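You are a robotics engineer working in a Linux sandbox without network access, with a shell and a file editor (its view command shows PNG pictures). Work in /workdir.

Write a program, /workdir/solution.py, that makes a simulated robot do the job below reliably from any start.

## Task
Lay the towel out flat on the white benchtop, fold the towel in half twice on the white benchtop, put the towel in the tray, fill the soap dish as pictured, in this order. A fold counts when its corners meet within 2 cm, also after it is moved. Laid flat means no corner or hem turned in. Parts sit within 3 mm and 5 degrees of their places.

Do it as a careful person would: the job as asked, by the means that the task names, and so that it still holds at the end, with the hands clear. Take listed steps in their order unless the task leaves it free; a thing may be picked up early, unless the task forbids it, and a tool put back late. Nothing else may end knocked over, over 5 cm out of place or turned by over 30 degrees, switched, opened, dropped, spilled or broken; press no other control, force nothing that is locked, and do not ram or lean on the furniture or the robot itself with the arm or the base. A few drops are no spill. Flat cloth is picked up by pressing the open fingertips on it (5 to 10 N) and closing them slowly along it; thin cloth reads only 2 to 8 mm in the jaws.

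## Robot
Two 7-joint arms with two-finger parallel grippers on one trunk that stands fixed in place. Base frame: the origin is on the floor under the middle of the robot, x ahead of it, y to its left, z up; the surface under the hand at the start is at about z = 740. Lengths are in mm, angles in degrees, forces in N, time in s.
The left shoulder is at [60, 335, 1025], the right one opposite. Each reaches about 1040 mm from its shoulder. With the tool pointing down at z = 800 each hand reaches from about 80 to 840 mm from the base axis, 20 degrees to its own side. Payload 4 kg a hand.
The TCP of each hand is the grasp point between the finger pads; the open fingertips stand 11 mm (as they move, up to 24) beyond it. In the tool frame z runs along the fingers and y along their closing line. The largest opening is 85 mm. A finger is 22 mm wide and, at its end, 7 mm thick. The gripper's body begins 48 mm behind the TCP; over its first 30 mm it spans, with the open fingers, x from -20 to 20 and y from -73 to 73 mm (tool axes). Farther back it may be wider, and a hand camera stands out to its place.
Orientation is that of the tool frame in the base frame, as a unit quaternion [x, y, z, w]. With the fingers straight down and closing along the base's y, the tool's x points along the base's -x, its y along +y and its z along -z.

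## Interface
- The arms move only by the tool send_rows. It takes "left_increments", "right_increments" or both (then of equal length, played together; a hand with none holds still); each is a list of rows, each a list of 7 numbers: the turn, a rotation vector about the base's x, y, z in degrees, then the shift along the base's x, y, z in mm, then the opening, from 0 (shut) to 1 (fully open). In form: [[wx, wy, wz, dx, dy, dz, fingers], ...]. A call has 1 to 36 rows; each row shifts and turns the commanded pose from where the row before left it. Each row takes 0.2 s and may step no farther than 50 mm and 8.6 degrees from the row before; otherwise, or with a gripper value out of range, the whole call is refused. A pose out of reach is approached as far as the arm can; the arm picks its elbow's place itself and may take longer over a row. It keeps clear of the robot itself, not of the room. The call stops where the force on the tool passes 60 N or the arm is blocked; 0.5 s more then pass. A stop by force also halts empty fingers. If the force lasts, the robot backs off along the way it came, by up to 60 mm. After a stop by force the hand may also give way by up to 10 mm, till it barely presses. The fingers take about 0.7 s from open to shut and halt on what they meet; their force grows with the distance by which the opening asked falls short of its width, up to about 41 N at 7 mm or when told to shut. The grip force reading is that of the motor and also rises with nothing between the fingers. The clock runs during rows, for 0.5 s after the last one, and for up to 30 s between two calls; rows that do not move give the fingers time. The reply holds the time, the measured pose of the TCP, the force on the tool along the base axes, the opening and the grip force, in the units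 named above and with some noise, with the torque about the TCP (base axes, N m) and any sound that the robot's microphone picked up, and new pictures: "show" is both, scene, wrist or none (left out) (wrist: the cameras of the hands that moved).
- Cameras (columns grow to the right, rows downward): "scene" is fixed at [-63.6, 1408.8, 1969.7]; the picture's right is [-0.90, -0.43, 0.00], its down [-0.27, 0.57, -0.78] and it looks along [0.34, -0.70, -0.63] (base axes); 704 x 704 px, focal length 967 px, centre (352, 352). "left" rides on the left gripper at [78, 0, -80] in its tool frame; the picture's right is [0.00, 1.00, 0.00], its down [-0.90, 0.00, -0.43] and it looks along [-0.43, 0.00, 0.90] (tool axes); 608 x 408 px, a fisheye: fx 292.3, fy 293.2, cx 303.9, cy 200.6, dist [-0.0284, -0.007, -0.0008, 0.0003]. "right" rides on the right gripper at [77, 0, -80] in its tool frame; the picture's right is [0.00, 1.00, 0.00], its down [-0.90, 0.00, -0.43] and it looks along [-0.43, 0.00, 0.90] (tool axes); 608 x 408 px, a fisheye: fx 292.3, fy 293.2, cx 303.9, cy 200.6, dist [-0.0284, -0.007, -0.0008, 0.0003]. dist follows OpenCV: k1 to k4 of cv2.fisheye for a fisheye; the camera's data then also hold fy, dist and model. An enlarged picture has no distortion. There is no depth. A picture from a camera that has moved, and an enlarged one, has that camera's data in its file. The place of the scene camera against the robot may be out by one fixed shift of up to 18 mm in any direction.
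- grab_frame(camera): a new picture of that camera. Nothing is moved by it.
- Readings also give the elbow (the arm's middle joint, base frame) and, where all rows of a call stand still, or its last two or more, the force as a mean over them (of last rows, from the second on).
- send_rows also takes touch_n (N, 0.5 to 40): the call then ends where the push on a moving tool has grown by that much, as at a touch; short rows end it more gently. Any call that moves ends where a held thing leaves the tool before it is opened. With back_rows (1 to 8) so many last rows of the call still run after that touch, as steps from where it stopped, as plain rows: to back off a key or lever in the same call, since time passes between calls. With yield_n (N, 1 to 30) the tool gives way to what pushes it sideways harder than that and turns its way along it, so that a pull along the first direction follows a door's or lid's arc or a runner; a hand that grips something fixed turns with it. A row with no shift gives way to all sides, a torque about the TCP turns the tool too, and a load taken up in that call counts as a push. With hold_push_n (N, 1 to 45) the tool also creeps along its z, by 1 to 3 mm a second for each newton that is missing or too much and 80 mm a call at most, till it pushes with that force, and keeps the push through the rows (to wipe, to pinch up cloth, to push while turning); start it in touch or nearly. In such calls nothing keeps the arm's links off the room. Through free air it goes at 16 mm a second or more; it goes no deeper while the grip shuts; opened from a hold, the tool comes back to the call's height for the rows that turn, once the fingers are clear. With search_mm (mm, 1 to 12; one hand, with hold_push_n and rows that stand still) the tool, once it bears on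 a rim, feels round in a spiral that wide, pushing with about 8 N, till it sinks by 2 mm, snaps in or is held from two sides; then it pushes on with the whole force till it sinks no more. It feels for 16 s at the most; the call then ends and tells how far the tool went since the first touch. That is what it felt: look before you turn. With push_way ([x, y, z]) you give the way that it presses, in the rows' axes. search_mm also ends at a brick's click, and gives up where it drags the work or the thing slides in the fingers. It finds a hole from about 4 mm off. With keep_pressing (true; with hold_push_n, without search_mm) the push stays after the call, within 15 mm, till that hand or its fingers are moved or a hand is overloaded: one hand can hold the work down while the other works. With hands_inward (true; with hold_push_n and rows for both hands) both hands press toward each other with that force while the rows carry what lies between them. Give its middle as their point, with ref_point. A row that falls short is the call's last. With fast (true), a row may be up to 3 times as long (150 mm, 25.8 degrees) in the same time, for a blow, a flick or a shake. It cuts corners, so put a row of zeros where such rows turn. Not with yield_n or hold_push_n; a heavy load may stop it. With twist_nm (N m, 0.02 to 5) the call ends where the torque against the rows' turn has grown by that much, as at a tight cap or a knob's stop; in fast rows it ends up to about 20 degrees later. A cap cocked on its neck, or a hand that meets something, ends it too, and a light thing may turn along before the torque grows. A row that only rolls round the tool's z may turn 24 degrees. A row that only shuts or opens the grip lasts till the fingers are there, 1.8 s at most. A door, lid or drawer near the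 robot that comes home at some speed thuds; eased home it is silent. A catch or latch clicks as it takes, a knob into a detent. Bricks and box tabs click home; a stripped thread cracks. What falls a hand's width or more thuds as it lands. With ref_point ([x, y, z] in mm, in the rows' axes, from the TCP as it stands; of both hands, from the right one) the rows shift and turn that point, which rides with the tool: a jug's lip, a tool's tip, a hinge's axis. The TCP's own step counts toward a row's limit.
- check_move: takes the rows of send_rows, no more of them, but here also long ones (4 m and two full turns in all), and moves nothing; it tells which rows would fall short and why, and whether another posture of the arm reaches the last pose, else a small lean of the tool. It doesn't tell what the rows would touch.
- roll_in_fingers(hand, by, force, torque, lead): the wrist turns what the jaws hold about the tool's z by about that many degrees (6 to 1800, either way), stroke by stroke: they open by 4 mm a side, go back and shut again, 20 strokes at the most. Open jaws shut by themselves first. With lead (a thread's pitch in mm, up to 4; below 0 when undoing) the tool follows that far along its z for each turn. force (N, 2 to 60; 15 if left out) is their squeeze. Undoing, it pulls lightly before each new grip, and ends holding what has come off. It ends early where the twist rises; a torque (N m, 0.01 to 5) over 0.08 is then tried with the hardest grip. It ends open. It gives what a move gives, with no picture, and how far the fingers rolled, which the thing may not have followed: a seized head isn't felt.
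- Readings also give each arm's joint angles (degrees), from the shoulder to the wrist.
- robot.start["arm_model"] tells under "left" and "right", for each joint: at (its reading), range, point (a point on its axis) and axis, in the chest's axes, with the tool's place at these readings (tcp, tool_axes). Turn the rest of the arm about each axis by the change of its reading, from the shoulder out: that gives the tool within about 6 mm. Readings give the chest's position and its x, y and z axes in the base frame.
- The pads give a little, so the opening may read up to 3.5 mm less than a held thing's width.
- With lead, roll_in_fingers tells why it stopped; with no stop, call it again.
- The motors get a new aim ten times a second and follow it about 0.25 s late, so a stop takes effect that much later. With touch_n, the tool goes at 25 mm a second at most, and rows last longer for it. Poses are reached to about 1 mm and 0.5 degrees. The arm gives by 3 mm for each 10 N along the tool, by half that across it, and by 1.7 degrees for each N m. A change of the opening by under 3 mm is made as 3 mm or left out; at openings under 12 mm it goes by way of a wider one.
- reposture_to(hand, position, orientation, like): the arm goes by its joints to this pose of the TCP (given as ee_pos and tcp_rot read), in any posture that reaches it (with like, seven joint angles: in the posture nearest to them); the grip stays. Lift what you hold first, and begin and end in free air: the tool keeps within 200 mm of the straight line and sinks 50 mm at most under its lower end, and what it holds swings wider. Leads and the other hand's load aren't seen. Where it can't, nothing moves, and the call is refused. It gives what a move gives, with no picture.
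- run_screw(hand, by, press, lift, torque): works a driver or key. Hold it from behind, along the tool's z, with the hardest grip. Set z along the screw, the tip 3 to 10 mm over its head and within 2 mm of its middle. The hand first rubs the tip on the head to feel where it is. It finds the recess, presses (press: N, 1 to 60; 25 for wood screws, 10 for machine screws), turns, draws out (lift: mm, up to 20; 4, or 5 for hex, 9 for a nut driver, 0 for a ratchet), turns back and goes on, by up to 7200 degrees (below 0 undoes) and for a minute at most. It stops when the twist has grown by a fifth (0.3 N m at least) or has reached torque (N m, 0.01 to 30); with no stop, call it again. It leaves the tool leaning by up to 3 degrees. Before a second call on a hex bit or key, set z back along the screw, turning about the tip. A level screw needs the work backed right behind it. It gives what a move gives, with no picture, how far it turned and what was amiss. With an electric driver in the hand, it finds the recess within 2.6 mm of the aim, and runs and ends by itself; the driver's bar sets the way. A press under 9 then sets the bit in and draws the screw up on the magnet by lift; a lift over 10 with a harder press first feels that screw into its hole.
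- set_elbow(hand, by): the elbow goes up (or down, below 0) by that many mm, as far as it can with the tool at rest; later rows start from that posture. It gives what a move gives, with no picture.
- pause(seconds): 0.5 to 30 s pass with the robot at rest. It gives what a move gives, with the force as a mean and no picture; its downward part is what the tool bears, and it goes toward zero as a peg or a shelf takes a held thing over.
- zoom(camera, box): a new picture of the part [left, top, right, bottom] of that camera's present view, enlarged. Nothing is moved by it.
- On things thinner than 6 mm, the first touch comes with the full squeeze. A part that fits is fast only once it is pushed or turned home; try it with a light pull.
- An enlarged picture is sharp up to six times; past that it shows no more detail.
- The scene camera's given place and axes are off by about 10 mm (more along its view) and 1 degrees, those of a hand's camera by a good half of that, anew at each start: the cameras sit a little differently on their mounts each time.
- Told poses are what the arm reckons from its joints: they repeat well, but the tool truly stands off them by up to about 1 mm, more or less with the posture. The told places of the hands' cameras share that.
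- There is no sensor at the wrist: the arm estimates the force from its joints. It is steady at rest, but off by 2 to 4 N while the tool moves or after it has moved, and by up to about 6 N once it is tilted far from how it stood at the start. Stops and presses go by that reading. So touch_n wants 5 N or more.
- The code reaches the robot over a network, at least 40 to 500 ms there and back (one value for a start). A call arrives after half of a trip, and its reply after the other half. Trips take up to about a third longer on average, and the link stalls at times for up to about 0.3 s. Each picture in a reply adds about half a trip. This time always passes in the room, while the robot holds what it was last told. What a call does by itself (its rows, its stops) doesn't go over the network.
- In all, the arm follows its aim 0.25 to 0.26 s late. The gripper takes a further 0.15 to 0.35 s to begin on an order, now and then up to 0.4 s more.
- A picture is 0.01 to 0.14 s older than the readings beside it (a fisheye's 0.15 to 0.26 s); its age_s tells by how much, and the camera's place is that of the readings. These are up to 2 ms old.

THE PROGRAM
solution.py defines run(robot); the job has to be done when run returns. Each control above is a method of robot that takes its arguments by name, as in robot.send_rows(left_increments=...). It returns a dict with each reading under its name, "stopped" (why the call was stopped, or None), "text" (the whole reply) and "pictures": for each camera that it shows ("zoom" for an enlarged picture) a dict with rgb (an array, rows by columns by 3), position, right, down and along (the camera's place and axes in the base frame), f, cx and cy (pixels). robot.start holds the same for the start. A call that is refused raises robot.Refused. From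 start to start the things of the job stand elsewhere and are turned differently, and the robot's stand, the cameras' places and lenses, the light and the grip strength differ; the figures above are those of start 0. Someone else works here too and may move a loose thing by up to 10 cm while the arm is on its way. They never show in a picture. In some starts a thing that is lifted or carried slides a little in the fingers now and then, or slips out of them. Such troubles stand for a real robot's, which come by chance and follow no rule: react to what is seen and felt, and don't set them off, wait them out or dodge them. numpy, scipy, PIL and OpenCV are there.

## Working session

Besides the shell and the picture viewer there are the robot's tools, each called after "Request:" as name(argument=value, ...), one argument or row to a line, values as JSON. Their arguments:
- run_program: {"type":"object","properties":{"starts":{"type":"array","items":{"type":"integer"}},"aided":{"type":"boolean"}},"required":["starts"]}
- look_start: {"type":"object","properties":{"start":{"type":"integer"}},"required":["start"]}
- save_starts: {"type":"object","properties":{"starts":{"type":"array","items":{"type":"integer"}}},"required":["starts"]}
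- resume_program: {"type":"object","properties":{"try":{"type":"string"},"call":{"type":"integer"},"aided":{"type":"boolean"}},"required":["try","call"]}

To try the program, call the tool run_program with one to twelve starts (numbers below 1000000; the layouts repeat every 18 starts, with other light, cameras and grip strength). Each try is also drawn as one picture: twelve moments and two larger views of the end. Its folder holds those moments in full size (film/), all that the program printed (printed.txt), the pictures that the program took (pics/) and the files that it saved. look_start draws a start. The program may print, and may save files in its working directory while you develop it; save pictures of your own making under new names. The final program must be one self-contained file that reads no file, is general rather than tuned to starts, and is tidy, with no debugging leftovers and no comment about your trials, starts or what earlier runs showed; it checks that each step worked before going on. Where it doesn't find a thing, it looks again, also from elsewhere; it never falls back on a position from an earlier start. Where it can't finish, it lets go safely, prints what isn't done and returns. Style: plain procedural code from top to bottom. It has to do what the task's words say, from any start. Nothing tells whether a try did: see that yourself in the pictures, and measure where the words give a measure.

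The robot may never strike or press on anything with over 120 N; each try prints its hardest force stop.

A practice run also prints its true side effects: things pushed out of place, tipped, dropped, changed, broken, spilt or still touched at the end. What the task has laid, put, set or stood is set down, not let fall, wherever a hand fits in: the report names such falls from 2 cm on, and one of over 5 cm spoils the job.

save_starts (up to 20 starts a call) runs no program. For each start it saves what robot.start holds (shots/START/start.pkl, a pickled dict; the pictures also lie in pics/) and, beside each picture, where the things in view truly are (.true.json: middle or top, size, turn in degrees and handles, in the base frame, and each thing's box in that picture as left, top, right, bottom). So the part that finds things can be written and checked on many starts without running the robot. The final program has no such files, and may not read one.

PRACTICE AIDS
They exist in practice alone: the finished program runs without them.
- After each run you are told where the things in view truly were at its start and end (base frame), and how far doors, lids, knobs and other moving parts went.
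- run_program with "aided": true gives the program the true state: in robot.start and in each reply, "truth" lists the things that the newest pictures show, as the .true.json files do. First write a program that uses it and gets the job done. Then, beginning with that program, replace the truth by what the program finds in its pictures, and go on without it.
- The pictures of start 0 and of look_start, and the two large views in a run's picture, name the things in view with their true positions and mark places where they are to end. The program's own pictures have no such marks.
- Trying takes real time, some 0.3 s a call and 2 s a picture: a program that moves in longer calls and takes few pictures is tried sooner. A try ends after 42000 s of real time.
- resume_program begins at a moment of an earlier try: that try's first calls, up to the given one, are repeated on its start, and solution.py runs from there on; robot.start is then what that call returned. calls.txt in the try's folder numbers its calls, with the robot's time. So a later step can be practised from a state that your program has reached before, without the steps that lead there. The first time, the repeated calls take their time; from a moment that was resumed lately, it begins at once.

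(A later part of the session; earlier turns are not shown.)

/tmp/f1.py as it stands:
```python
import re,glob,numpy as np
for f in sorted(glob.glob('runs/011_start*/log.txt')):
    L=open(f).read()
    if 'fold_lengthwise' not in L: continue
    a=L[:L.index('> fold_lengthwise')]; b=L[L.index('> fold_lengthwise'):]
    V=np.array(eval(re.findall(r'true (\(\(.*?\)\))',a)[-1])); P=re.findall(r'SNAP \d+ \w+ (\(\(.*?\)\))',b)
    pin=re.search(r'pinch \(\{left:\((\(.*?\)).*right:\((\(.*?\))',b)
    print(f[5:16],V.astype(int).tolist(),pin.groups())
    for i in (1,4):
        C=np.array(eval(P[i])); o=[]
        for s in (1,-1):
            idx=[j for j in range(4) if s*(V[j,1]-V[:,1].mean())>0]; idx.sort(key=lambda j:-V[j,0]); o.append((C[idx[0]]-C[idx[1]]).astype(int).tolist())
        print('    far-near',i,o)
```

```bash
cd /workdir && cat src/e_run.py dev/dbg.py dev/x1.py dev/build.sh dev/st.py; diff dev/src_037/d_towel.py src/d_towel.py
```

```text
# ---------------------------------------------------------------- the job

def get_ready():
    take_posture('left', parked('left'))
    take_posture('right', (vec(450, -200, 400), 180, vec(-13, 0), 85, False))
    survey()
    find_parts()
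    calibrate()
    survey()
    S['left end'] = float(tray_outline()[:, 1].min())
    find_parts()
    S['dish home'] = S['parts']['dish']


def stand_clear():
    """Set down whatever is still held and take the hands away."""
    try:
        if S['held']:
            let_go_of_part()
        if any(holds_cloth(hand) for hand in HANDS):
            put_towel_down()
        travel({hand: parked(hand) for hand in HANDS})
    except (Mishap, S['robot'].Refused) as trouble:
        print('The hands could not be taken clear:', trouble)


def run(robot):
    S.clear()
    S.update({'robot': robot, 'reply': robot.start, 'asked': {hand: 85.0 for hand in HANDS},
              'mount': {hand: np.zeros(6) for hand in HANDS}, 'white': {hand: np.zeros(2) for hand in HANDS},
              'edge': 1000.0, 'parts': {}, 'fitted': [], 'held': None, 'towel at': 'bench',
              'drawn': -1, 'let go': vec(0, 0)})
    to_do = ['towel', *FILLING]
    try:
        get_ready()
        make_room()
        put_towel_away()
        to_do.remove('towel')
        put_dish_back()
        for name in FILLING:
            fit_part(name)
            to_do.remove(name)
    except (GiveUp, Mishap, robot.Refused) as trouble:
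        print(f"Stopped: {trouble}. Not in place: {', '.join(to_do)}.")
    stand_clear()


# ======== dev harness
import pickle, traceback, functools
LOG = open('log.txt', 'w'); JL = open('joints.txt', 'w')
NM = {'soap': 'round soap', 'grid': 'drain grid', 'loofah': 'loofah pad', 'dish': 'soap dish', 'lid': 'dish lid'}
def fmt(v):
    if isinstance(v, dict): return '{' + ' '.join('%s:%s' % (k, fmt(x)) for k, x in v.items() if k not in ('rgb', 'outline', 'corners', 'legs', 'flaws', 'edges', 'low')) + '}' if 'rgb' not in v else 'pic'
    if isinstance(v, np.ndarray) and v.size > 12: return 'arr'
    if isinstance(v, (list, tuple, np.ndarray)): return '(' + ','.join(fmt(x) for x in v) + ')'
    if isinstance(v, (float, np.floating)): return '%.2f' % v if abs(v) < 3 else '%.1f' % v if abs(v) < 100 else '%.0f' % v
    if isinstance(v, Rotation): return 'R'
    return str(v)
def log(*a):
    LOG.write('%6.1f #%d ' % (S.get('reply', {}).get('clock', 0), CALLS[0]) + ' '.join(x if isinstance(x, str) else fmt(x) for x in a) + '\n'); LOG.flush()
ID = ['']; TRUTH = {}; CALLS = [0]; VIEWS = [0]
class Spy:
    def __init__(self, robot): self.r = robot; self.start = robot.start; self.Refused = robot.Refused; self.see(robot.start)
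    def see(self, r):
        for t in r.get('truth', []) or []: TRUTH[t['name']] = t
    def __getattr__(self, n):
        f = getattr(self.r, n)
        def g(**k):
            r = f(**k); self.see(r)
            if n != 'grab_frame': CALLS[0] += 1
            if 'left_joint angles' in r: JL.write('%d %s %s %s\n' % (CALLS[0], n, fmt(r['left_joint angles']), fmt(r['right_joint angles']))); JL.flush()
            if r.get('stopped') and 'touch_n' not in k: log('STOP', r['stopped'])
            return r
        return g
def hands():
    r = S['reply']
    return ' '.join('%s%s w%.1f F%s' % (h[0].upper(), fmt(tip_of(h)), width_of(h), fmt([int(x) for x in r[h + '_ft_force']])) for h in HANDS)
def spy(name, show_args=True, show_hands=False):
    f = globals()[name]
    def g(*a, **k):
        if show_args == 2: log('>', name, a)
        try: r = f(*a, **k)
        except Exception as e:
            if not getattr(e, 'seen', 0): log('!!', name, repr(e), hands(), S['reply']['left_joint angles'], S['reply']['right_joint angles']); e.seen = 1
            raise
        if show_args != 2: log(name, a if show_args else '', '->', r, hands() if show_hands else '')
        return r
    globals()[name] = g
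def towel_hook():
    f = globals()['see_towel']
    def g(*a, **k):
        t = f(*a, **k); view, low = S['view']; T = TRUTH.get('towel', {})
        G = np.nan_to_num(view); im = np.exp(np.stack([G[..., 2] - G[..., 1], G[..., 2], G[..., 2] + G[..., 0]], -1)) - 10
        im = im.clip(0, 255).astype(np.uint8)[::-1, ::-1].copy(); H, W = im.shape[:2]
        px = lambda p: (int(W - 1 - (p[1] - low[1])), int(H - 1 - (p[0] - low[0])))
        for i, c in enumerate(T.get('own_corners', [])): cv2.circle(im, px(c), 4, (255, 0, 0), 1); cv2.putText(im, 'c%d' % i + (' z%d' % (c[2] - 740) if c[2] > 745 else ''), (px(c)[0] + 6, px(c)[1] + 22), 0, .55, (255, 0, 0), 2)
        for c in t['corners']: cv2.putText(im, '%.2f' % c['sure'], (px(c['point'])[0] + 6, px(c['point'])[1] - 6), 0, .6, (0, 110, 0), 2)
        cv2.putText(im, '%s v%d t%d %s gap%.0f' % (ID[0], VIEWS[0], S['reply']['clock'], fmt(t['size']), t['gap']), (150, 25), 0, .8, (0, 0, 255), 2)
        cv2.imwrite('v%02d.jpg' % VIEWS[0], im[30:, 130:-100] if 0 else im[:, 130:-100])
        pickle.dump(dict(view=view.astype(np.float16), low=low, truth=T, left=tip_of('left'), holds=holds_cloth('left'), edge=S['edge'], tray=S['tray']), open('v%02d.pkl' % VIEWS[0], 'wb'))
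        log('VIEW', VIEWS[0], 'size', t['size'], 'gap', cv2.contourArea(t['outline']) / np.prod(t['size']), 'true', T.get('own_corners'), T.get('lies_open'), 'hem', t['hem_depth'], [(c['point'], c['sure']) for c in t['corners'] if c['sure'] > .1]); VIEWS[0] += 1
        return t
    globals()['see_towel'] = g
towel_hook()
for n in ['pinch', 'lay_by_two', 'is_flat']: spy(n, True, True)
for n in ['measure', 'fit_mount']: spy(n, n == 'measure')
for n in ['move_part', 'insert_part', 'spread', 'untangle', 'draw_out', 'put_towel_down', 'release', 'unwind']: spy(n, 2)
for n in ['pick_part', 'offset_in_hand']: spy(n, True, True)
spy('carry', False, True)
def layout(robot):
    p = np.array(robot.start['left_ee_pos'][:2])
    T = {t['name']: t for t in robot.start.get('truth', [])}
    if 'towel' not in T: return -1
    return {573:0, 638:1, 572:2, 570:3, 469:4, 444:5, 628:6, 538:7, 627:8, 532:9, 585:10, 555:11, 452:12, 513:13, 500:14, 554:15, 355:16, 511:17}.get(int(T['towel']['centre'][0]), -1)
SNAP = [0]
def snap(tag, half=85):
    sc = S.get('scene') or S.setdefault('scene', S['robot'].grab_frame(camera='scene')['pictures']['scene']); hs = [h for h in HANDS if S['asked'][h] < 60] or ['left']
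    p = np.mean([tip_of(h) for h in hs], 0); p[2] = BENCH + p[2] / 2 + 20
    r = np.array([sc['right'], sc['down'], sc['along']]) @ (p - sc['position']); c = np.clip(352 + sc['f'] * r[:2] / r[2], half, 704 - half)
    im = S['robot'].zoom(camera='scene', box=[int(c[0] - half), int(c[1] - half), int(c[0] + half), int(c[1] + half)])['pictures']['zoom']['rgb']
    im = cv2.resize(im[..., ::-1], (500, 500), interpolation=cv2.INTER_AREA); cv2.putText(im, '%s %d %s' % (ID[0], SNAP[0], tag), (5, 25), 0, .9, (0, 0, 255), 2)
    cv2.imwrite('s%02d.jpg' % SNAP[0], im); T = TRUTH.get('towel', {}); log('SNAP', SNAP[0], tag, T.get('own_corners'), T.get('lies_open'), hands(), S['reply']['left_joint angles'], S['reply']['right_joint angles']); SNAP[0] += 1
def snap_after(name):
    f = globals()[name]
    def g(*a, **k):
        r = f(*a, **k)
        if S.get('snap'): snap(name)
        return r
    globals()[name] = g

for n in ['fold_lengthwise', 'fold_across', 'put_in_tray', 'slide_towel', 'fetch_towel']: spy(n, 2)
for n in ['sits_in_dish', 'lies_folded_in_tray', 'layer_left_behind']: spy(n)
for n in ['scoop_stack', 'turn_over']: spy(n, False, True)
_dh, _lb, _un, _away = drop_hem, layer_left_behind, untangle, put_towel_away
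def drop_hem(*a):
    snap('landed%d' % a[2], 70); _dh(*a)
def layer_left_behind(*a):
    cv2.imwrite('lift%d.jpg' % SNAP[0], photo(None, 'left')['rgb'][..., ::-1]); snap('up', 70); return _lb(*a)
def untangle(*a):
    if S['reply']['clock'] > 760: raise GiveUp('time')
    _un(*a)
def put_towel_away():
    try: _away()
    except GiveUp as e: log('GAVE UP', repr(e)); print('towel:', e)
ROUNDS = 20
real_run, real_room = run, make_room
def make_room():
    log('ready', S['edge'], S['right end'], S['left end'], S['parts'], S['tray'], S['white'], S['mount']); real_room(); log('room', S['parts'])
def run(robot):
    ID[0] = 's%d' % layout(robot)
    try: real_run(Spy(robot))
    except Exception: log(traceback.format_exc()); raise
    log('END', {n: t.get('centre', t.get('middle', t.get('top'))) for n, t in TRUTH.items() if n in NM.values()})
cat src/a_vision.py src/b_motion.py src/c_parts.py src/d_towel.py src/e_run.py ${1:+dev/dbg.py dev/$1.py} > solution.py
python -m pyflakes solution.py 2>/dev/null || python -c "import ast;ast.parse(open('solution.py').read())"
STATES = {
 7: dict(edge=374, R=-462, L=256, mount=(5.7,-3.1,-5.0,0.30,0.49,0.61), white=(0.06,0.10), tray=((703,390),9.3), parts={'soap':(587,-416),'grid':(683,-415),'loofah':(539,-339),'dish':(434,-329),'lid':(808,-343)}),
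 15: dict(edge=326, R=-414, L=296, mount=(-6.5,1.73,11.8,-0.12,0.16,0.13), white=(-0.01,0.05), tray=((520,444),16.6), parts={'soap':(628,-370),'grid':(412,-292),'loofah':(475,-346),'dish':(380,-370),'lid':(574,-288)}),
}
def restore(robot, k):
    d = STATES[k]; ID[0] = 's%d' % k
    S.update(robot=Spy(robot), reply=robot.start, asked={h: min(85., float(robot.start[h + '_width'])) for h in HANDS}, fitted=[], held=None, drawn=-1)
    S.update({'edge': d['edge'], 'right end': d['R'], 'left end': d['L'], 'mount': {'right': vec(*d['mount']), 'left': np.zeros(6)}, 'white': {'right': vec(*d['white']), 'left': np.zeros(2)}, 'tray': (vec(*d['tray'][0]), d['tray'][1]), 'towel at': 'bench', 'let go': vec(0, 0)})
    S['parts'] = {n: vec(*p) for n, p in d['parts'].items()}; S['dish home'] = S['parts']['dish']
def tell(tag):
    S['robot'].zoom(camera='scene', box=[200, 200, 500, 500]); log('SNAP 0', tag, TRUTH['towel']['own_corners'], hands())
9c9
< def see_towel(place=None):
---
> def see_towel(place=None, hand='right'):
11c11
<     clear_view()
---
>     clear_view(hand)
15c15
<         pictures = look_down(place, height)
---
>         pictures = look_down(place, height, hand)
23c23
<                         edges=edges.max(-1), low=low)
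---
>                         edges=edges.max(-1), low=low, hem_depth=hem_depth(view, outline, low))
90,93c90,94
< def clear_view():
<     """The left hand goes out of the way, unless it holds the towel."""
<     if not holds_cloth('left') and length(tip_of('left') - parked('left')[0]) > 50:
<         travel({'left': parked('left')})
---
> def clear_view(looking):
>     """The hand that is not looking goes out of the way, unless it holds the towel."""
>     for hand in HANDS:
>         if hand != looking and not holds_cloth(hand) and length(tip_of(hand) - parked(hand)[0]) > 50:
>             travel({hand: parked(hand)})
171c172
<     tips = [corner for corner in towel['corners'] if within_grasp(corner)] or towel['corners']
---
>     tips = [corner for corner in towel['corners'] if within_grasp(corner)]
240a242,255
> def fetch_towel(towel):
>     """Lift the towel by its middle, well away from the tray's walls, and lay it down in the working place."""
>     def room(point):
>         inside, wall = (cv2.pointPolygonTest(line, tuple(point), True) for line in (towel['outline'], tray_outline()))
>         return min(inside, abs(wall) - 25, point[0] - S['edge'] - 20)
> 
>     place = max((towel['middle'] + (dx, dy) for dx in range(-150, 151, 10) for dy in range(-150, 151, 10)), key=room)
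>     travel({'right': parked('right')})
>     pinch({'left': (place, 180, 60, vec(0, 0))}, 65)
>     carry([{'left': (vec(*spot, height), 180)} for spot, height in ((place, 240), (work_middle() + (0, 100), 400))], 30)
>     draw_flat({'left': (work_middle() - (0, 80), 180)}, vec(0, -1), 300, 0, last=25)
>     release(['left'])
> 
> 
243,247c258,262
<     holding = [hand for hand in HANDS if holds_cloth(hand)]
<     empty = [hand for hand in HANDS if hand not in holding]
<     if empty:
<         grip(empty, 50, rows=2)
<         travel({hand: parked(hand) for hand in empty})
---
>     holding = [hand for hand in ('right', 'left') if holds_cloth(hand)]
>     for hand in ('right', 'left'):
>         if hand not in holding:
>             grip([hand], 50, rows=2)
>             unwind(hand)
254,255c269,271
<         release(holding)
<     for hand in HANDS:
---
>         with suppress(Mishap):
>             release(holding)
>     for hand in holding:
261,265c277,292
< def turn_over(starts, goals, way, yaws, width, leans=None):
<     """Pinch a hem with both hands, closing across it, and turn it over along way until the hands are at their goals."""
<     slanted = leans and {hand: leans[hand] - way * 3 * (hand == 'right') for hand in HANDS}
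<     pinch({hand: (starts[hand] + way * (4 + width / 2), yaws[hand], width, way * (width / 2 - 4)) for hand in HANDS},
<           20, slanted)
---
> def drop_hem(hands, way, opening):
>     """Let a pinched hem unroll along way: the hind fingers stay where they are while the jaws open."""
>     move({hand: [(pose(hand)[0] + vec(*way * (opening - width_of(hand)) / 2, 3), None, opening)] for hand in hands},
>          rows=6, rest=1)
>     shift(hands, vec(*way * 6, 55), step=12)
> 
> 
> def turn_over(starts, goals, way, yaws, depth, leans=None):
>     """Pinch a hem so deep with both hands, and turn it over along way until the hands are at their goals.
> 
>     With leans the hem is a double one: the right hand's hind finger then scoops both layers from the bench.
>     """
>     scoop = {hand: 7 * (leans is not None and hand == 'right') for hand in HANDS}
>     widths = {hand: depth - 4 + scoop[hand] for hand in HANDS}
>     pinch({hand: (starts[hand] + way * (depth - width / 2), yaws[hand], width, way * (width / 2 - 4))
>            for hand, width in widths.items()}, 20, leans and {hand: leans[hand] - way * scoop[hand] for hand in HANDS})
270c297
<         lean = leans[hand] + way * 10 * share if leans else vec(0, 0)
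---
>         lean = leans[hand] + way * LEAD[hand] * share if leans else way * LEAD['first'] * share
272c299
<         return (*hand_pose(hand, vec(*place, height), yaws[hand], lean, level=not leans), None)
---
>         return (*hand_pose(hand, vec(*place, height), yaws[hand], lean), None)
277,279c304,305
<     grip(HANDS, width - 2, rows=5, rest=1)
<     move({hand: [(pose(hand)[0] - pose(hand)[1].apply([0, 0, 60]), None, None)] for hand in HANDS}, 12)
<     move({hand: [(pose(hand)[0] + vec(-40, 40 * SIDE[hand], 50), None, None)] for hand in HANDS})
---
>     drop_hem(HANDS, way, depth + 4)
>     move({hand: [(pose(hand)[0] + vec(*way * -50, 30) + (0, 60 * SIDE[hand], 0), None, None)] for hand in HANDS})
296c322,335
<     turn_over(starts, goals, way, {hand: yaw_to_close(hand, starts[hand], way) for hand in HANDS}, PINCH)
---
>     turn_over(starts, goals, way, {hand: yaw_to_close(hand, starts[hand], way) for hand in HANDS}, 40)
> 
> 
> def folding_room(middle, leans):
>     """By how much both arms, leaning so, reach a strip that lies here, and the left wrist clears the right shoulder."""
>     margins = []
>     for hand in HANDS:
>         for y, lead in ((175, 0), (-190, LEAD[hand])):
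>             fingers = Rotation.from_rotvec([lead, leans[hand], 0], degrees=True).apply(DOWN)
>             position = vec(*(middle + (-53 * SIDE[hand], y)), BENCH + 10) - 25 * fingers
>             margins.append(reach_margin(hand, position, fingers))
>             if hand == 'left':
>                 margins.append(length((position - 310 * fingers - SHOULDER['right'])[:2]) - 215)
>     return min(margins)
300,309c339,341
<     """How far the hands lean back for folding a strip that lies here, and by how much the arms then stay within reach."""
<     def margin(leans):
<         fingers = {(hand, y): Rotation.from_rotvec([lead, leans[hand], 0], degrees=True).apply(DOWN)
<                    for hand in HANDS for y, lead in ((175, 0), (-160, 10))}
<         return min(reach_margin(hand, vec(*(middle + (-53 * SIDE[hand], y)), BENCH + 10) - 25 * way, way)
<                    for (hand, y), way in fingers.items())
< 
<     choices = [{'right': far, 'left': far - apart} for apart in (34, 26) for far in (6, 10, 3, 0, -3)]
<     leans = max(choices, key=lambda leans: min(margin(leans), 12))
<     return leans, margin(leans)
---
>     """How far each wrist leans away from the robot for the second fold. They lean apart to make room for each other."""
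>     choices = [{'right': far, 'left': far - apart} for apart in (34, 26) for far in (6, 10, 3, 0, -3, 14, 18)]
>     return max(choices, key=lambda leans: min(folding_room(middle, leans), 12))
313,315c345,351
<     """Where the strip is to lie: near the front edge and the tray, as far as both arms reach it."""
<     places = [vec(S['edge'] + 92 + dx, S['left end'] - 220 - dy) for dy in range(0, 100, 10) for dx in range(0, 80, 10)]
<     return max(places, key=lambda place: min(folding_leans(place)[1], 6))
---
>     """Where the strip is to lie: near the front edge and the tray, as far as both arms have room there."""
>     def merit(place):
>         leans = folding_leans(place)
>         return min(folding_room(place, leans), 12) - abs(leans['right'] - 6) / 4 - abs(leans['left'] + 28) / 4
> 
>     return max((vec(S['edge'] + 92 + dx, S['left end'] - 220 - dy) for dy in range(0, 100, 10) for dx in range(0, 79, 13)),
>                key=merit)
333c369,370
<     shift(places, vec(0, 0, 80), step=20)
---
>     with suppress(Mishap):  # Cloth that bulged between the fingers may stop the call as it falls back.
>         shift(places, vec(0, 0, 80), step=20)
356c393
<     leans = folding_leans(towel['middle'])[0]
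---
>     leans = folding_leans(towel['middle'])
359c396
<               {hand: 270 + heading(way) for hand in HANDS}, 44, {hand: across(way) * leans[hand] for hand in HANDS})
---
>               {hand: 270 + heading(way) for hand in HANDS}, 48, {hand: across(way) * leans[hand] for hand in HANDS})
365,382c402,404
< def sweep(first, last, press):
<     """The left hand presses on the cloth while its jaws go from one opening to another."""
<     here = pose('left')[0]
<     path = [(here + vec(0, 0, finger_reach(width) - finger_reach(first)), None, width)
<             for width in np.linspace(first, last, 15)[1:]]
<     if move({'left': path}, rest=2, hold_push_n=press, push_way=DOWN):
<         grip(['left'], last, rows=3, rest=2)
< 
< 
< def gather_stack(place, yaw):
<     """Gather all four layers between the left fingers. A gather that is too thin is smoothed out and made again."""
<     for press in (16, 20, 24):
<         press_on({'left': (place, yaw, 85)})
<         sweep(85, 0, press)
<         if width_of('left') > 16.5 or press == 24:
<             break
<         sweep(16, 85, 5)
<     check_holds(['left'])
---
> def loading_place():
>     """Where the twice folded towel is to lie for the left hand to take it."""
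>     return vec(S['edge'] + 100, S['left end'] - 130)
398,411c420,428
< def put_in_tray(towel):
<     """Gather the towel beside its loose corners, draw it into the tray and smooth the gather out again."""
<     corner, lengthwise, crosswise = loose_corner(towel)
<     place = corner - 66 * lengthwise - 34 * crosswise
<     beyond = length(place - SHOULDER['left'][:2]) - 700
<     if beyond > 0:
<         slide_towel({'right': towel['middle']}, {'right': towel['middle'] + (0, 1.4 * beyond + 25)}, lengthwise)
<         return
<     see_tray()
<     turn = wrap(S['tray'][1] - heading(lengthwise))
<     way = unit(0.64 * lengthwise + 0.77 * crosswise)
<     goal_way = along(heading(way) + turn)
<     end = S['tray'][0] + 36 * along(heading(lengthwise) + turn) + 34 * along(heading(crosswise) + turn)
<     yaw = yaw_to_close('left', place, lengthwise, turn)
---
> def scoop_stack(hind, outward, yaw, lean):
>     """One finger holds the folded towel down at hind; the other slides over the bench and curls up all four hems."""
>     def station(width):
>         slant = min(20, np.degrees(np.arcsin(13 / (width + 7))))
>         turn = hand_pose('left', vec(*hind, 0), yaw, lean + outward * slant)[1]
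>         axes = turn.as_matrix()
>         drop = (width / 2 + 7) * abs(axes[2, 1]) + 11 * abs(axes[2, 0])
>         return vec(*(hind + outward * width / 2), BENCH + drop) - axes[:, 2] * finger_reach(width), turn
> 
413,414c430,438
<     gather_stack(place, yaw)
<     S['loose'], S['towel at'] = goal_way, 'tray'
---
>     travel({'left': (vec(*(hind + outward * 34), 50), yaw, lean + outward * 10, 68, False)}, clear=75)
>     position, turn = station(68)
>     move({'left': [(position + [0, 0, 22], turn, None)]}, 15)
>     shift(['left'], vec(0, 0, -27), step=5, touch_n=6)
>     sunk = vec(0, 0, pose('left')[0][2] - position[2])
>     path = [(place + sunk, turn, width) for width in np.linspace(68, 0, 15)[1:] for place, turn in [station(max(width, 14))]]
>     if move({'left': path}, rest=2, hold_push_n=12, push_way=DOWN):
>         grip(['left'], 0, rows=3, rest=2)
>     check_holds(['left'])
416,417d439
<     def station(place, height, share=1):
<         return (*hand_pose('left', vec(*place, height), yaw + turn * share), None)
419,435c441,446
<     start = end - goal_way * 155
<     move({'left': [station(place - way * back, height, 0) for back, height in ((10, 60), (50, 140), (80, 245))]
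<           + [station((place - way * 80 + start) / 2, 255, 0.5), station(start, 250)]}, 25)
<     check_holds(['left'])
<     move({'left': [station(end + goal_way * (15 - back), height + 14) for back, height in laying_curve(160, 10, 40)]}, 20)
<     move({'left': [station(end + goal_way * 7, 40), station(end, 32)]}, 10)
<     for opening in (16, 45):
<         shift(['left'], vec(0, 0, 4 - tip_of('left')[2]), step=5, touch_n=6)
<         sweep(opening, 85, 5)
<         move({'left': [(pose('left')[0] + [0, 0, 40], None, None), (None, None, 45)]}, rows=2, rest=2)
<     shift(['left'], vec(0, 0, 70))
< 
< 
< def has_size(towel, shortest, longest):
<     """Whether the towel's outline is a well filled rectangle with sides between these."""
<     return (np.all(shortest < towel['size']) and np.all(towel['size'] < longest)
<             and cv2.contourArea(towel['outline']) > 0.85 * np.prod(towel['size']))
---
> def layer_left_behind(corner, lengthwise, crosswise):
>     """Whether cloth still lies where the lifted corner lay."""
>     picture = photo(None, 'left')
>     learn_white(picture, corner + 70 * lengthwise - 45, corner + 70 * lengthwise + 45)
>     patch = [[vec(*(corner - a * lengthwise - b * crosswise), BENCH + 3) for a in range(10, 36)] for b in range(10, 40)]
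>     return cloth_mask(sample(picture, patch)).mean() > 0.3
438c449,452
< def lies_in_tray(towel):
---
> def put_in_tray(towel):
>     """Take the towel by the middle of its open hems and draw it into the tray. Tells whether it was taken there."""
>     corner, way, crosswise = loose_corner(towel)
>     see_tray()
439a454,498
>     turn = wrap(bearing - heading(way))
>     hind = corner - 64 * way - 68 * crosswise
>     yaw = yaw_to_close('left', hind, way, turn)
>     scoop_stack(hind, way, yaw, -crosswise * np.interp(length(hind - SHOULDER['left'][:2]), (570, 660), (0, 18)))
>     place = tip_of('left')[:2]
> 
>     def station(place, height, share=0.0):
>         return (*hand_pose('left', vec(*place, height), yaw + turn * share, -8 * share * along(bearing)), None)
> 
>     move({'left': [station(place, 30), station(place - way * 35, 90)]}, 15)
>     if layer_left_behind(corner, way, crosswise):
>         move({'left': [station(place - way * 5, 50), station(place + way * 10, 24)]}, 15)
>         drop_hem(['left'], way, 72)
>         return False
>     S['towel at'] = 'tray'
>     u, v = (along(heading(side) + turn) for side in (way, crosswise))
>     end = middle + 35 * u + 10 * v
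>     start = end - u * 150
>     move({'left': [station(place - way * 80, 150), station(place - way * 100, 225),
>                    station((place - way * 100 + start) / 2, 230, 0.5), station(start, 225, 1)]}, 25)
>     check_holds(['left'])
>     move({'left': [station(end - u * back, height + 12, 1) for back, height in laying_curve(142, 8, 19)]}, 20)
>     check_holds(['left'])
>     drop_hem(['left'], u, 72)
>     S['loose'] = unit(u + v)
>     return True
> 
> 
> def is_neat(towel, shortest, longest, stagger):
>     """Whether the towel is a well filled rectangle with sides between these, with no hem further inside than stagger."""
>     return (np.all(shortest < towel['size']) and np.all(towel['size'] < longest) and towel['hem_depth'] < stagger
>             and cv2.contourArea(towel['outline']) > 0.8 * np.prod(towel['size']))
> 
> 
> def is_strip(towel):
>     return is_neat(towel, (144, 385), (174, 420), 31)
> 
> 
> def is_stack(towel):
>     return is_neat(towel, (140, 170), (182, 226), 23.5)
> 
> 
> def lies_folded_in_tray():
>     towel = see_towel(S['tray'][0] + 60 * S['loose'], 'left')
>     middle, bearing = find_tray(S['picture'], S['tray'][0] - 300, S['tray'][0] + 300) or S['tray']
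441c500
<     return np.all(reach < (134, 109))
---
>     return np.all(reach < (138, 113)) and is_stack(towel)
448a508,509
>             if misses:
>                 put_towel_down()
450,454c511,524
<             if folds == 2 and has_size(towel, (144, 190), (178, 226)):
<                 if lies_in_tray(towel):
<                     return
<                 put_in_tray(towel)
<             elif folds >= 1 and has_size(towel, (144, 385), (174, 420)):
---
>             S['towel at'] = 'bench'
>             if folds == 2 and is_stack(towel):
>                 towel = see_towel(loose_corner(towel)[0])
>             if not any(within_grasp(corner) for corner in towel['corners']):
>                 folds = 0
>                 fetch_towel(towel)
>             elif folds == 2 and is_stack(towel) and all(within_grasp(corner) for corner in towel['corners']):
>                 if length(towel['middle'] - loading_place()) > 45:
>                     slide_towel({'right': towel['middle']}, {'right': loading_place()}, towel['way'])
>                 elif put_in_tray(towel):
>                     if lies_folded_in_tray():
>                         return
>                     folds = 0
>             elif folds >= 1 and is_strip(towel):
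464c534
<                 folds, S['towel at'] = 0, 'bench'
---
>                 folds = 0
473d542
<             put_towel_down()
```

```bash
cd /workdir && cat dev/chk2.py dev/crop.py dev/f1.py; ls runs | tail -30; ls runs/043_start5; python dev/chk2.py 043
```

```text
import sys,re,glob,pickle
exec(open('dev/chk.py').read().split("if __name__")[0])
for r in sys.argv[1:]:
  for f in sorted(glob.glob('runs/%s*/v*.pkl'%r)):
    log=open(f.rsplit('/',1)[0]+'/log.txt').read(); v=int(f[-6:-4]); m=re.search(r'VIEW %d size \((\S+),(\S+)\) gap (\S+)'%v,log)
    a,b,g=map(float,m.groups())
    if not (g>0.78 and ((138<a<200 and (165<b<230 or 380<b<425)) or (a>270 and b>370 and g>.9))): continue
    t,kind,bad,C,d=load(f)
    if a>270: kind='flat'; bad=100*d['truth']['lies_open']; nxt=log[m.end():].split('VIEW')[0]; kind+=' ACC' if 'fold_lengthwise' in nxt else ''
    print(kind,f[5:-4],'bad %d'%bad,t['size'].round(),'fill %.2f gap %.0f'%(cv2.contourArea(t['outline'])/np.prod(t['size']),t['gap']),'hem %.0f'%hem_depth(t['view'],t['outline'],t['low']))
import sys,pickle,cv2,numpy as np
# usage: crop.py RUN half scale cols k:v k:v ...
run,half,sc,cols=sys.argv[1],int(sys.argv[2]),float(sys.argv[3]),int(sys.argv[4]); out=[]
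for a in sys.argv[5:]:
    k,v=a.split(':'); d=pickle.load(open(f'runs/{run}_start{k}/v{int(v):02d}.pkl','rb')); G=np.nan_to_num(d['view'].astype(np.float32)); low=d['low']
    im=(np.exp(np.stack([G[...,2]-G[...,1],G[...,2],G[...,2]+G[...,0]],-1))-10).clip(0,255).astype(np.uint8)
    T=d['truth']; c=np.array(T.get('centre',T.get('middle'))[:2]); P=cv2.copyMakeBorder(im,300,300,300,300,0); i,j=(c-low+300).astype(int)
    o=cv2.resize(P[i-half:i+half,j-half:j+half][::-1,::-1],None,fx=sc,fy=sc,interpolation=cv2.INTER_CUBIC)
    o=cv2.convertScaleAbs(o,alpha=190/max(1,np.percentile(o,90)))
    for q in T['own_corners']:
        p=(int((half-(q[1]-c[1]))*sc),int((half-(q[0]-c[0]))*sc)); cv2.circle(o,p,2,(255,0,0),-1); cv2.putText(o,'%d'%(q[2]-740),(p[0]+3,p[1]-3),0,.35,(255,0,0),1)
    cv2.putText(o,a,(3,16),0,.6,(0,0,255),2); out.append(o)
while len(out)%cols: out.append(np.zeros_like(out[0]))
cv2.imwrite('view/m.png',np.vstack([np.hstack(out[i:i+cols]) for i in range(0,len(out),cols)]))
import sys,re,glob,numpy as np
np.set_printoptions(suppress=True,precision=0,linewidth=220)
def corners(l): return np.array(eval(re.search(r'(\(\(.*?\)\))',l.split('true')[-1] if 'VIEW' in l else l).group(1)),float)
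def hand(l,h): return np.array(eval(re.search(r' %s(\([-\d.,]+\)) w'%h,l).group(1)))
for run in sys.argv[1:]:
  for d in sorted(glob.glob('runs/%s*'%run)):
    L=open(d+'/log.txt').read().split('\n')
    for i,l in enumerate(L):
        if '> fold_lengthwise' not in l: continue
        v=[x for x in L[:i] if 'VIEW' in x][-1]; C=corners(v); seen=np.array([c[0] for c in eval(v[v.rindex(' ((('):])]) if ' (((' in v else None
        rest=L[i:]; p=next(x for x in rest if 'pinch' in x); after=corners(next(x for x in rest if 'VIEW' in x))
        sn=next((x for x in rest[:5] if 'SNAP' in x),None)
        o=np.argsort(C[:,0]); near=sorted(o[:2],key=lambda k:-C[k,1]); far=sorted(o[2:],key=lambda k:-C[k,1])
        out=d[5:]+' hems %.0f %.0f |'%(np.linalg.norm(C[near[0]]-C[near[1]]),np.linalg.norm(C[far[0]]-C[far[1]]))
        for h,n,f in zip('LR',near,far):
            e=lambda k: min(seen-C[k,:2],key=np.linalg.norm)
            out+=' %s side%.0f z%d err%s%s grip%s w%s'%(h,np.linalg.norm(C[n,:2]-C[f,:2]),C[n,2]-740,e(n),e(f),hand(p,h)[:2]-C[n,:2],re.search(r' %s\([-\d.,]+\) w(\S+)'%h,p).group(1))
            if sn: S=corners(sn); out+=' land%s unroll%s'%(S[n,:2]-hand(sn,h)[:2],after[n,:2]-hand(sn,h)[:2])
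            out+=' farmoved%s off%s |'%(after[f,:2]-C[f,:2],after[n,:2]-after[f,:2])
        print(re.sub(r'\s+',' ',out.replace('.]',']').replace('. ',' ').replace('[ ','[')))
037_start0
037_start1
037_start12
037_start16
037_start2
037_start3
037_start4
037_start5
037_start6
037_start7
037_start8
037_start9
038_start7
039_start7
040_start7
041_start7
042_start7
043_start10
043_start11
043_start12
043_start13
043_start14
043_start15
043_start16
043_start17
043_start2
043_start4
043_start5
043_start7
044_start13
calls.txt
film
film.png
joints.txt
lift2.jpg
log.txt
pics
printed.txt
s00.jpg
s01.jpg
s02.jpg
s03.jpg
solution.py
v00.jpg
v00.pkl
v01.jpg
v01.pkl
v02.jpg
v02.pkl
v03.jpg
v03.pkl
v04.jpg
v04.pkl
v05.jpg
v05.pkl
v06.jpg
v06.pkl
v07.jpg
v07.pkl
v08.jpg
v08.pkl
v09.jpg
v09.pkl
v10.jpg
v10.pkl
v11.jpg
v11.pkl
flat 043_start10/v15 bad 98 [302. 400.] fill 0.95 gap 16 hem 1
flat ACC 043_start10/v16 bad 100 [302. 399.] fill 0.97 gap 10 hem 1
strip 043_start10/v17 bad 21 [156. 413.] fill 0.94 gap 14 hem 7
strip 043_start10/v18 bad 21 [154. 412.] fill 0.95 gap 13 hem 8
stack 043_start10/v19 bad 22 [155. 205.] fill 0.95 gap 7 hem 13
stack 043_start10/v20 bad 22 [155. 205.] fill 0.95 gap 8 hem 18
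stack 043_start10/v21 bad 21 [155. 205.] fill 0.96 gap 8 hem 18
stack 043_start10/v22 bad 21 [156. 205.] fill 0.95 gap 8 hem 17
stack 043_start10/v23 bad 21 [155. 205.] fill 0.96 gap 7 hem 13
stack 043_start10/v24 bad 16 [164. 220.] fill 0.92 gap 13 hem 13
flat 043_start11/v04 bad 96 [302. 398.] fill 0.93 gap 38 hem 4
flat ACC 043_start11/v05 bad 100 [302. 399.] fill 0.96 gap 12 hem 2
strip 043_start11/v06 bad 48 [151. 413.] fill 0.93 gap 16 hem 34
flat ACC 043_start11/v11 bad 98 [303. 397.] fill 0.95 gap 14 hem 1
strip 043_start11/v12 bad 24 [160. 411.] fill 0.91 gap 17 hem 9
strip 043_start11/v13 bad 23 [159. 410.] fill 0.92 gap 17 hem 8
stack 043_start11/v14 bad 28 [157. 211.] fill 0.93 gap 12 hem 20
stack 043_start11/v15 bad 28 [163. 212.] fill 0.91 gap 15 hem 23
stack 043_start11/v16 bad 26 [161. 213.] fill 0.91 gap 15 hem 21
stack 043_start11/v17 bad 26 [163. 212.] fill 0.91 gap 16 hem 22
stack 043_start11/v18 bad 26 [162. 212.] fill 0.91 gap 15 hem 21
stack 043_start11/v19 bad 22 [174. 224.] fill 0.90 gap 17 hem 21
flat 043_start12/v04 bad 98 [298. 398.] fill 0.96 gap 34 hem 27
flat 043_start12/v05 bad 94 [296. 402.] fill 0.92 gap 31 hem 4
flat 043_start12/v06 bad 92 [298. 400.] fill 0.91 gap 25 hem 5
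flat ACC 043_start12/v07 bad 98 [301. 398.] fill 0.95 gap 14 hem 4
strip 043_start12/v08 bad 27 [156. 409.] fill 0.93 gap 17 hem 17
strip 043_start12/v09 bad 27 [156. 408.] fill 0.93 gap 17 hem 18
stack 043_start12/v10 bad 19 [157. 204.] fill 0.94 gap 11 hem 12
stack 043_start12/v11 bad 19 [162. 200.] fill 0.94 gap 14 hem 15
stack 043_start12/v12 bad 18 [160. 197.] fill 0.95 gap 12 hem 14
stack 043_start12/v13 bad 18 [161. 197.] fill 0.95 gap 12 hem 14
stack 043_start12/v14 bad 18 [163. 204.] fill 0.92 gap 16 hem 15
stack 043_start12/v15 bad 13 [159. 210.] fill 0.94 gap 13 hem 10
flat ACC 043_start13/v03 bad 97 [302. 399.] fill 0.95 gap 17 hem 2
strip 043_start13/v04 bad 15 [156. 413.] fill 0.92 gap 18 hem 7
strip 043_start13/v05 bad 16 [154. 413.] fill 0.94 gap 16 hem 6
stack 043_start13/v06 bad 15 [154. 209.] fill 0.96 gap 8 hem 16
stack 043_start13/v07 bad 15 [158. 207.] fill 0.94 gap 12 hem 22
stack 043_start13/v08 bad 15 [157. 206.] fill 0.94 gap 11 hem 21
stack 043_start13/v09 bad 15 [158. 206.] fill 0.93 gap 10 hem 21
stack 043_start13/v10 bad 15 [155. 208.] fill 0.94 gap 8 hem 13
stack 043_start13/v11 bad 20 [166. 223.] fill 0.94 gap 13 hem 12
flat ACC 043_start14/v03 bad 97 [303. 400.] fill 0.94 gap 17 hem 1
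strip 043_start14/v04 bad 28 [157. 413.] fill 0.92 gap 23 hem 9
strip 043_start14/v05 bad 28 [157. 412.] fill 0.93 gap 21 hem 8
stack 043_start14/v06 bad 32 [163. 210.] fill 0.92 gap 13 hem 23
stack 043_start14/v07 bad 32 [165. 207.] fill 0.92 gap 15 hem 26
flat 043_start14/v21 bad 93 [301. 397.] fill 0.91 gap 32 hem 1
flat ACC 043_start14/v22 bad 98 [304. 398.] fill 0.95 gap 12 hem 1
strip 043_start14/v23 bad 19 [156. 406.] fill 0.95 gap 13 hem 23
strip 043_start14/v24 bad 19 [156. 405.] fill 0.95 gap 13 hem 24
stack 043_start14/v25 bad 2 [166. 204.] fill 0.92 gap 13 hem 10
stack 043_start14/v26 bad 2 [166. 201.] fill 0.93 gap 11 hem 17
stack 043_start14/v27 bad 2 [165. 201.] fill 0.93 gap 10 hem 16
stack 043_start14/v28 bad 2 [165. 199.] fill 0.94 gap 10 hem 17
stack 043_start14/v29 bad 2 [166. 205.] fill 0.92 gap 12 hem 9
stack 043_start14/v30 bad 6 [164. 204.] fill 0.93 gap 11 hem 6
stack 043_start14/v31 bad 6 [163. 205.] fill 0.93 gap 10 hem 7
stack 043_start14/v32 bad 6 [164. 204.] fill 0.93 gap 13 hem 4
stack 043_start14/v33 bad 10 [169. 213.] fill 0.91 gap 13 hem 10
flat ACC 043_start15/v04 bad 98 [299. 401.] fill 0.96 gap 10 hem 4
strip 043_start15/v05 bad 53 [153. 412.] fill 0.95 gap 12 hem 47
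flat 043_start15/v12 bad 94 [299. 395.] fill 0.94 gap 36 hem 2
flat ACC 043_start15/v13 bad 99 [302. 397.] fill 0.97 gap 11 hem 2
strip 043_start15/v14 bad 63 [151. 422.] fill 0.92 gap 20 hem 65
strip 043_start15/v15 bad 30 [158. 423.] fill 0.83 gap 65 hem 6
flat ACC 043_start15/v18 bad 98 [301. 398.] fill 0.96 gap 16 hem 3
strip 043_start15/v19 bad 17 [159. 412.] fill 0.92 gap 12 hem 9
strip 043_start15/v20 bad 16 [158. 408.] fill 0.94 gap 11 hem 10
stack 043_start15/v21 bad 25 [156. 213.] fill 0.94 gap 11 hem 15
stack 043_start15/v22 bad 25 [156. 212.] fill 0.94 gap 11 hem 25
flat ACC 043_start16/v04 bad 97 [302. 400.] fill 0.95 gap 13 hem 2
strip 043_start16/v05 bad 29 [155. 412.] fill 0.93 gap 19 hem 6
strip 043_start16/v06 bad 29 [154. 411.] fill 0.94 gap 18 hem 7
stack 043_start16/v07 bad 22 [156. 209.] fill 0.93 gap 13 hem 14
stack 043_start16/v08 bad 22 [159. 203.] fill 0.94 gap 10 hem 17
stack 043_start16/v09 bad 22 [158. 203.] fill 0.94 gap 9 hem 16
stack 043_start16/v10 bad 22 [159. 203.] fill 0.94 gap 9 hem 16
stack 043_start16/v11 bad 22 [158. 209.] fill 0.93 gap 13 hem 14
stack 043_start16/v12 bad 18 [160. 212.] fill 0.91 gap 13 hem 18
flat 043_start17/v05 bad 98 [304. 404.] fill 0.94 gap 17 hem 4
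flat ACC 043_start17/v06 bad 98 [297. 407.] fill 0.95 gap 18 hem 4
strip 043_start17/v07 bad 29 [157. 414.] fill 0.93 gap 17 hem 10
strip 043_start17/v08 bad 29 [156. 414.] fill 0.94 gap 17 hem 10
stack 043_start17/v09 bad 27 [163. 206.] fill 0.92 gap 10 hem 21
flat ACC 043_start2/v07 bad 99 [301. 401.] fill 0.95 gap 13 hem 4
strip 043_start2/v08 bad 63 [145. 421.] fill 0.92 gap 23 hem 63
flat 043_start2/v15 bad 91 [294. 400.] fill 0.91 gap 36 hem 4
flat ACC 043_start2/v16 bad 97 [303. 398.] fill 0.93 gap 19 hem 4
strip 043_start2/v17 bad 62 [152. 416.] fill 0.92 gap 19 hem 75
flat ACC 043_start4/v04 bad 99 [301. 396.] fill 0.96 gap 11 hem 2
strip 043_start4/v05 bad 69 [152. 413.] fill 0.93 gap 20 hem 61
strip 043_start4/v06 bad 19 [152. 413.] fill 0.95 gap 14 hem 10
strip 043_start4/v07 bad 19 [151. 406.] fill 0.96 gap 13 hem 8
flat 043_start4/v19 bad 93 [297. 396.] fill 0.92 gap 27 hem 2
flat 043_start4/v20 bad 96 [297. 400.] fill 0.94 gap 21 hem 8
flat ACC 043_start4/v21 bad 98 [301. 395.] fill 0.95 gap 13 hem 2
strip 043_start4/v22 bad 14 [154. 408.] fill 0.94 gap 10 hem 7
strip 043_start4/v23 bad 14 [151. 409.] fill 0.94 gap 9 hem 6
stack 043_start4/v24 bad 20 [157. 210.] fill 0.91 gap 16 hem 13
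stack 043_start4/v25 bad 20 [158. 211.] fill 0.90 gap 14 hem 13
stack 043_start4/v26 bad 20 [157. 210.] fill 0.91 gap 15 hem 10
stack 043_start4/v27 bad 20 [157. 210.] fill 0.91 gap 14 hem 11
stack 043_start4/v28 bad 20 [160. 209.] fill 0.89 gap 14 hem 6
stack 043_start4/v29 bad 22 [165. 222.] fill 0.93 gap 11 hem 9
flat ACC 043_start5/v03 bad 100 [304. 396.] fill 0.95 gap 13 hem 2
strip 043_start5/v04 bad 24 [157. 409.] fill 0.92 gap 18 hem 8
strip 043_start5/v05 bad 24 [154. 409.] fill 0.94 gap 17 hem 6
stack 043_start5/v06 bad 25 [159. 204.] fill 0.94 gap 11 hem 19
stack 043_start5/v07 bad 25 [162. 204.] fill 0.93 gap 14 hem 22
stack 043_start5/v08 bad 24 [161. 203.] fill 0.94 gap 13 hem 21
stack 043_start5/v09 bad 24 [161. 202.] fill 0.94 gap 12 hem 21
stack 043_start5/v10 bad 24 [160. 202.] fill 0.94 gap 12 hem 19
stack 043_start5/v11 bad 23 [170. 216.] fill 0.91 gap 16 hem 23
flat ACC 043_start7/v03 bad 97 [304. 397.] fill 0.95 gap 13 hem 2
strip 043_start7/v04 bad 16 [154. 408.] fill 0.94 gap 10 hem 13
strip 043_start7/v05 bad 16 [150. 407.] fill 0.96 gap 8 hem 12
stack 043_start7/v06 bad 14 [158. 211.] fill 0.93 gap 10 hem 9
stack 043_start7/v07 bad 14 [158. 206.] fill 0.94 gap 10 hem 18
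stack 043_start7/v08 bad 14 [157. 205.] fill 0.94 gap 10 hem 20
stack 043_start7/v09 bad 14 [157. 205.] fill 0.94 gap 9 hem 20
stack 043_start7/v11 bad 18 [163. 222.] fill 0.93 gap 11 hem 12
```

```bash
cd /workdir && python dev/crop.py 043 135 1.7 4 5:11 11:19 10:24 16:12 4:29 13:11 7:11 12:15 14:33 5:7 10:20 16:8
```

```text
(no output)
```

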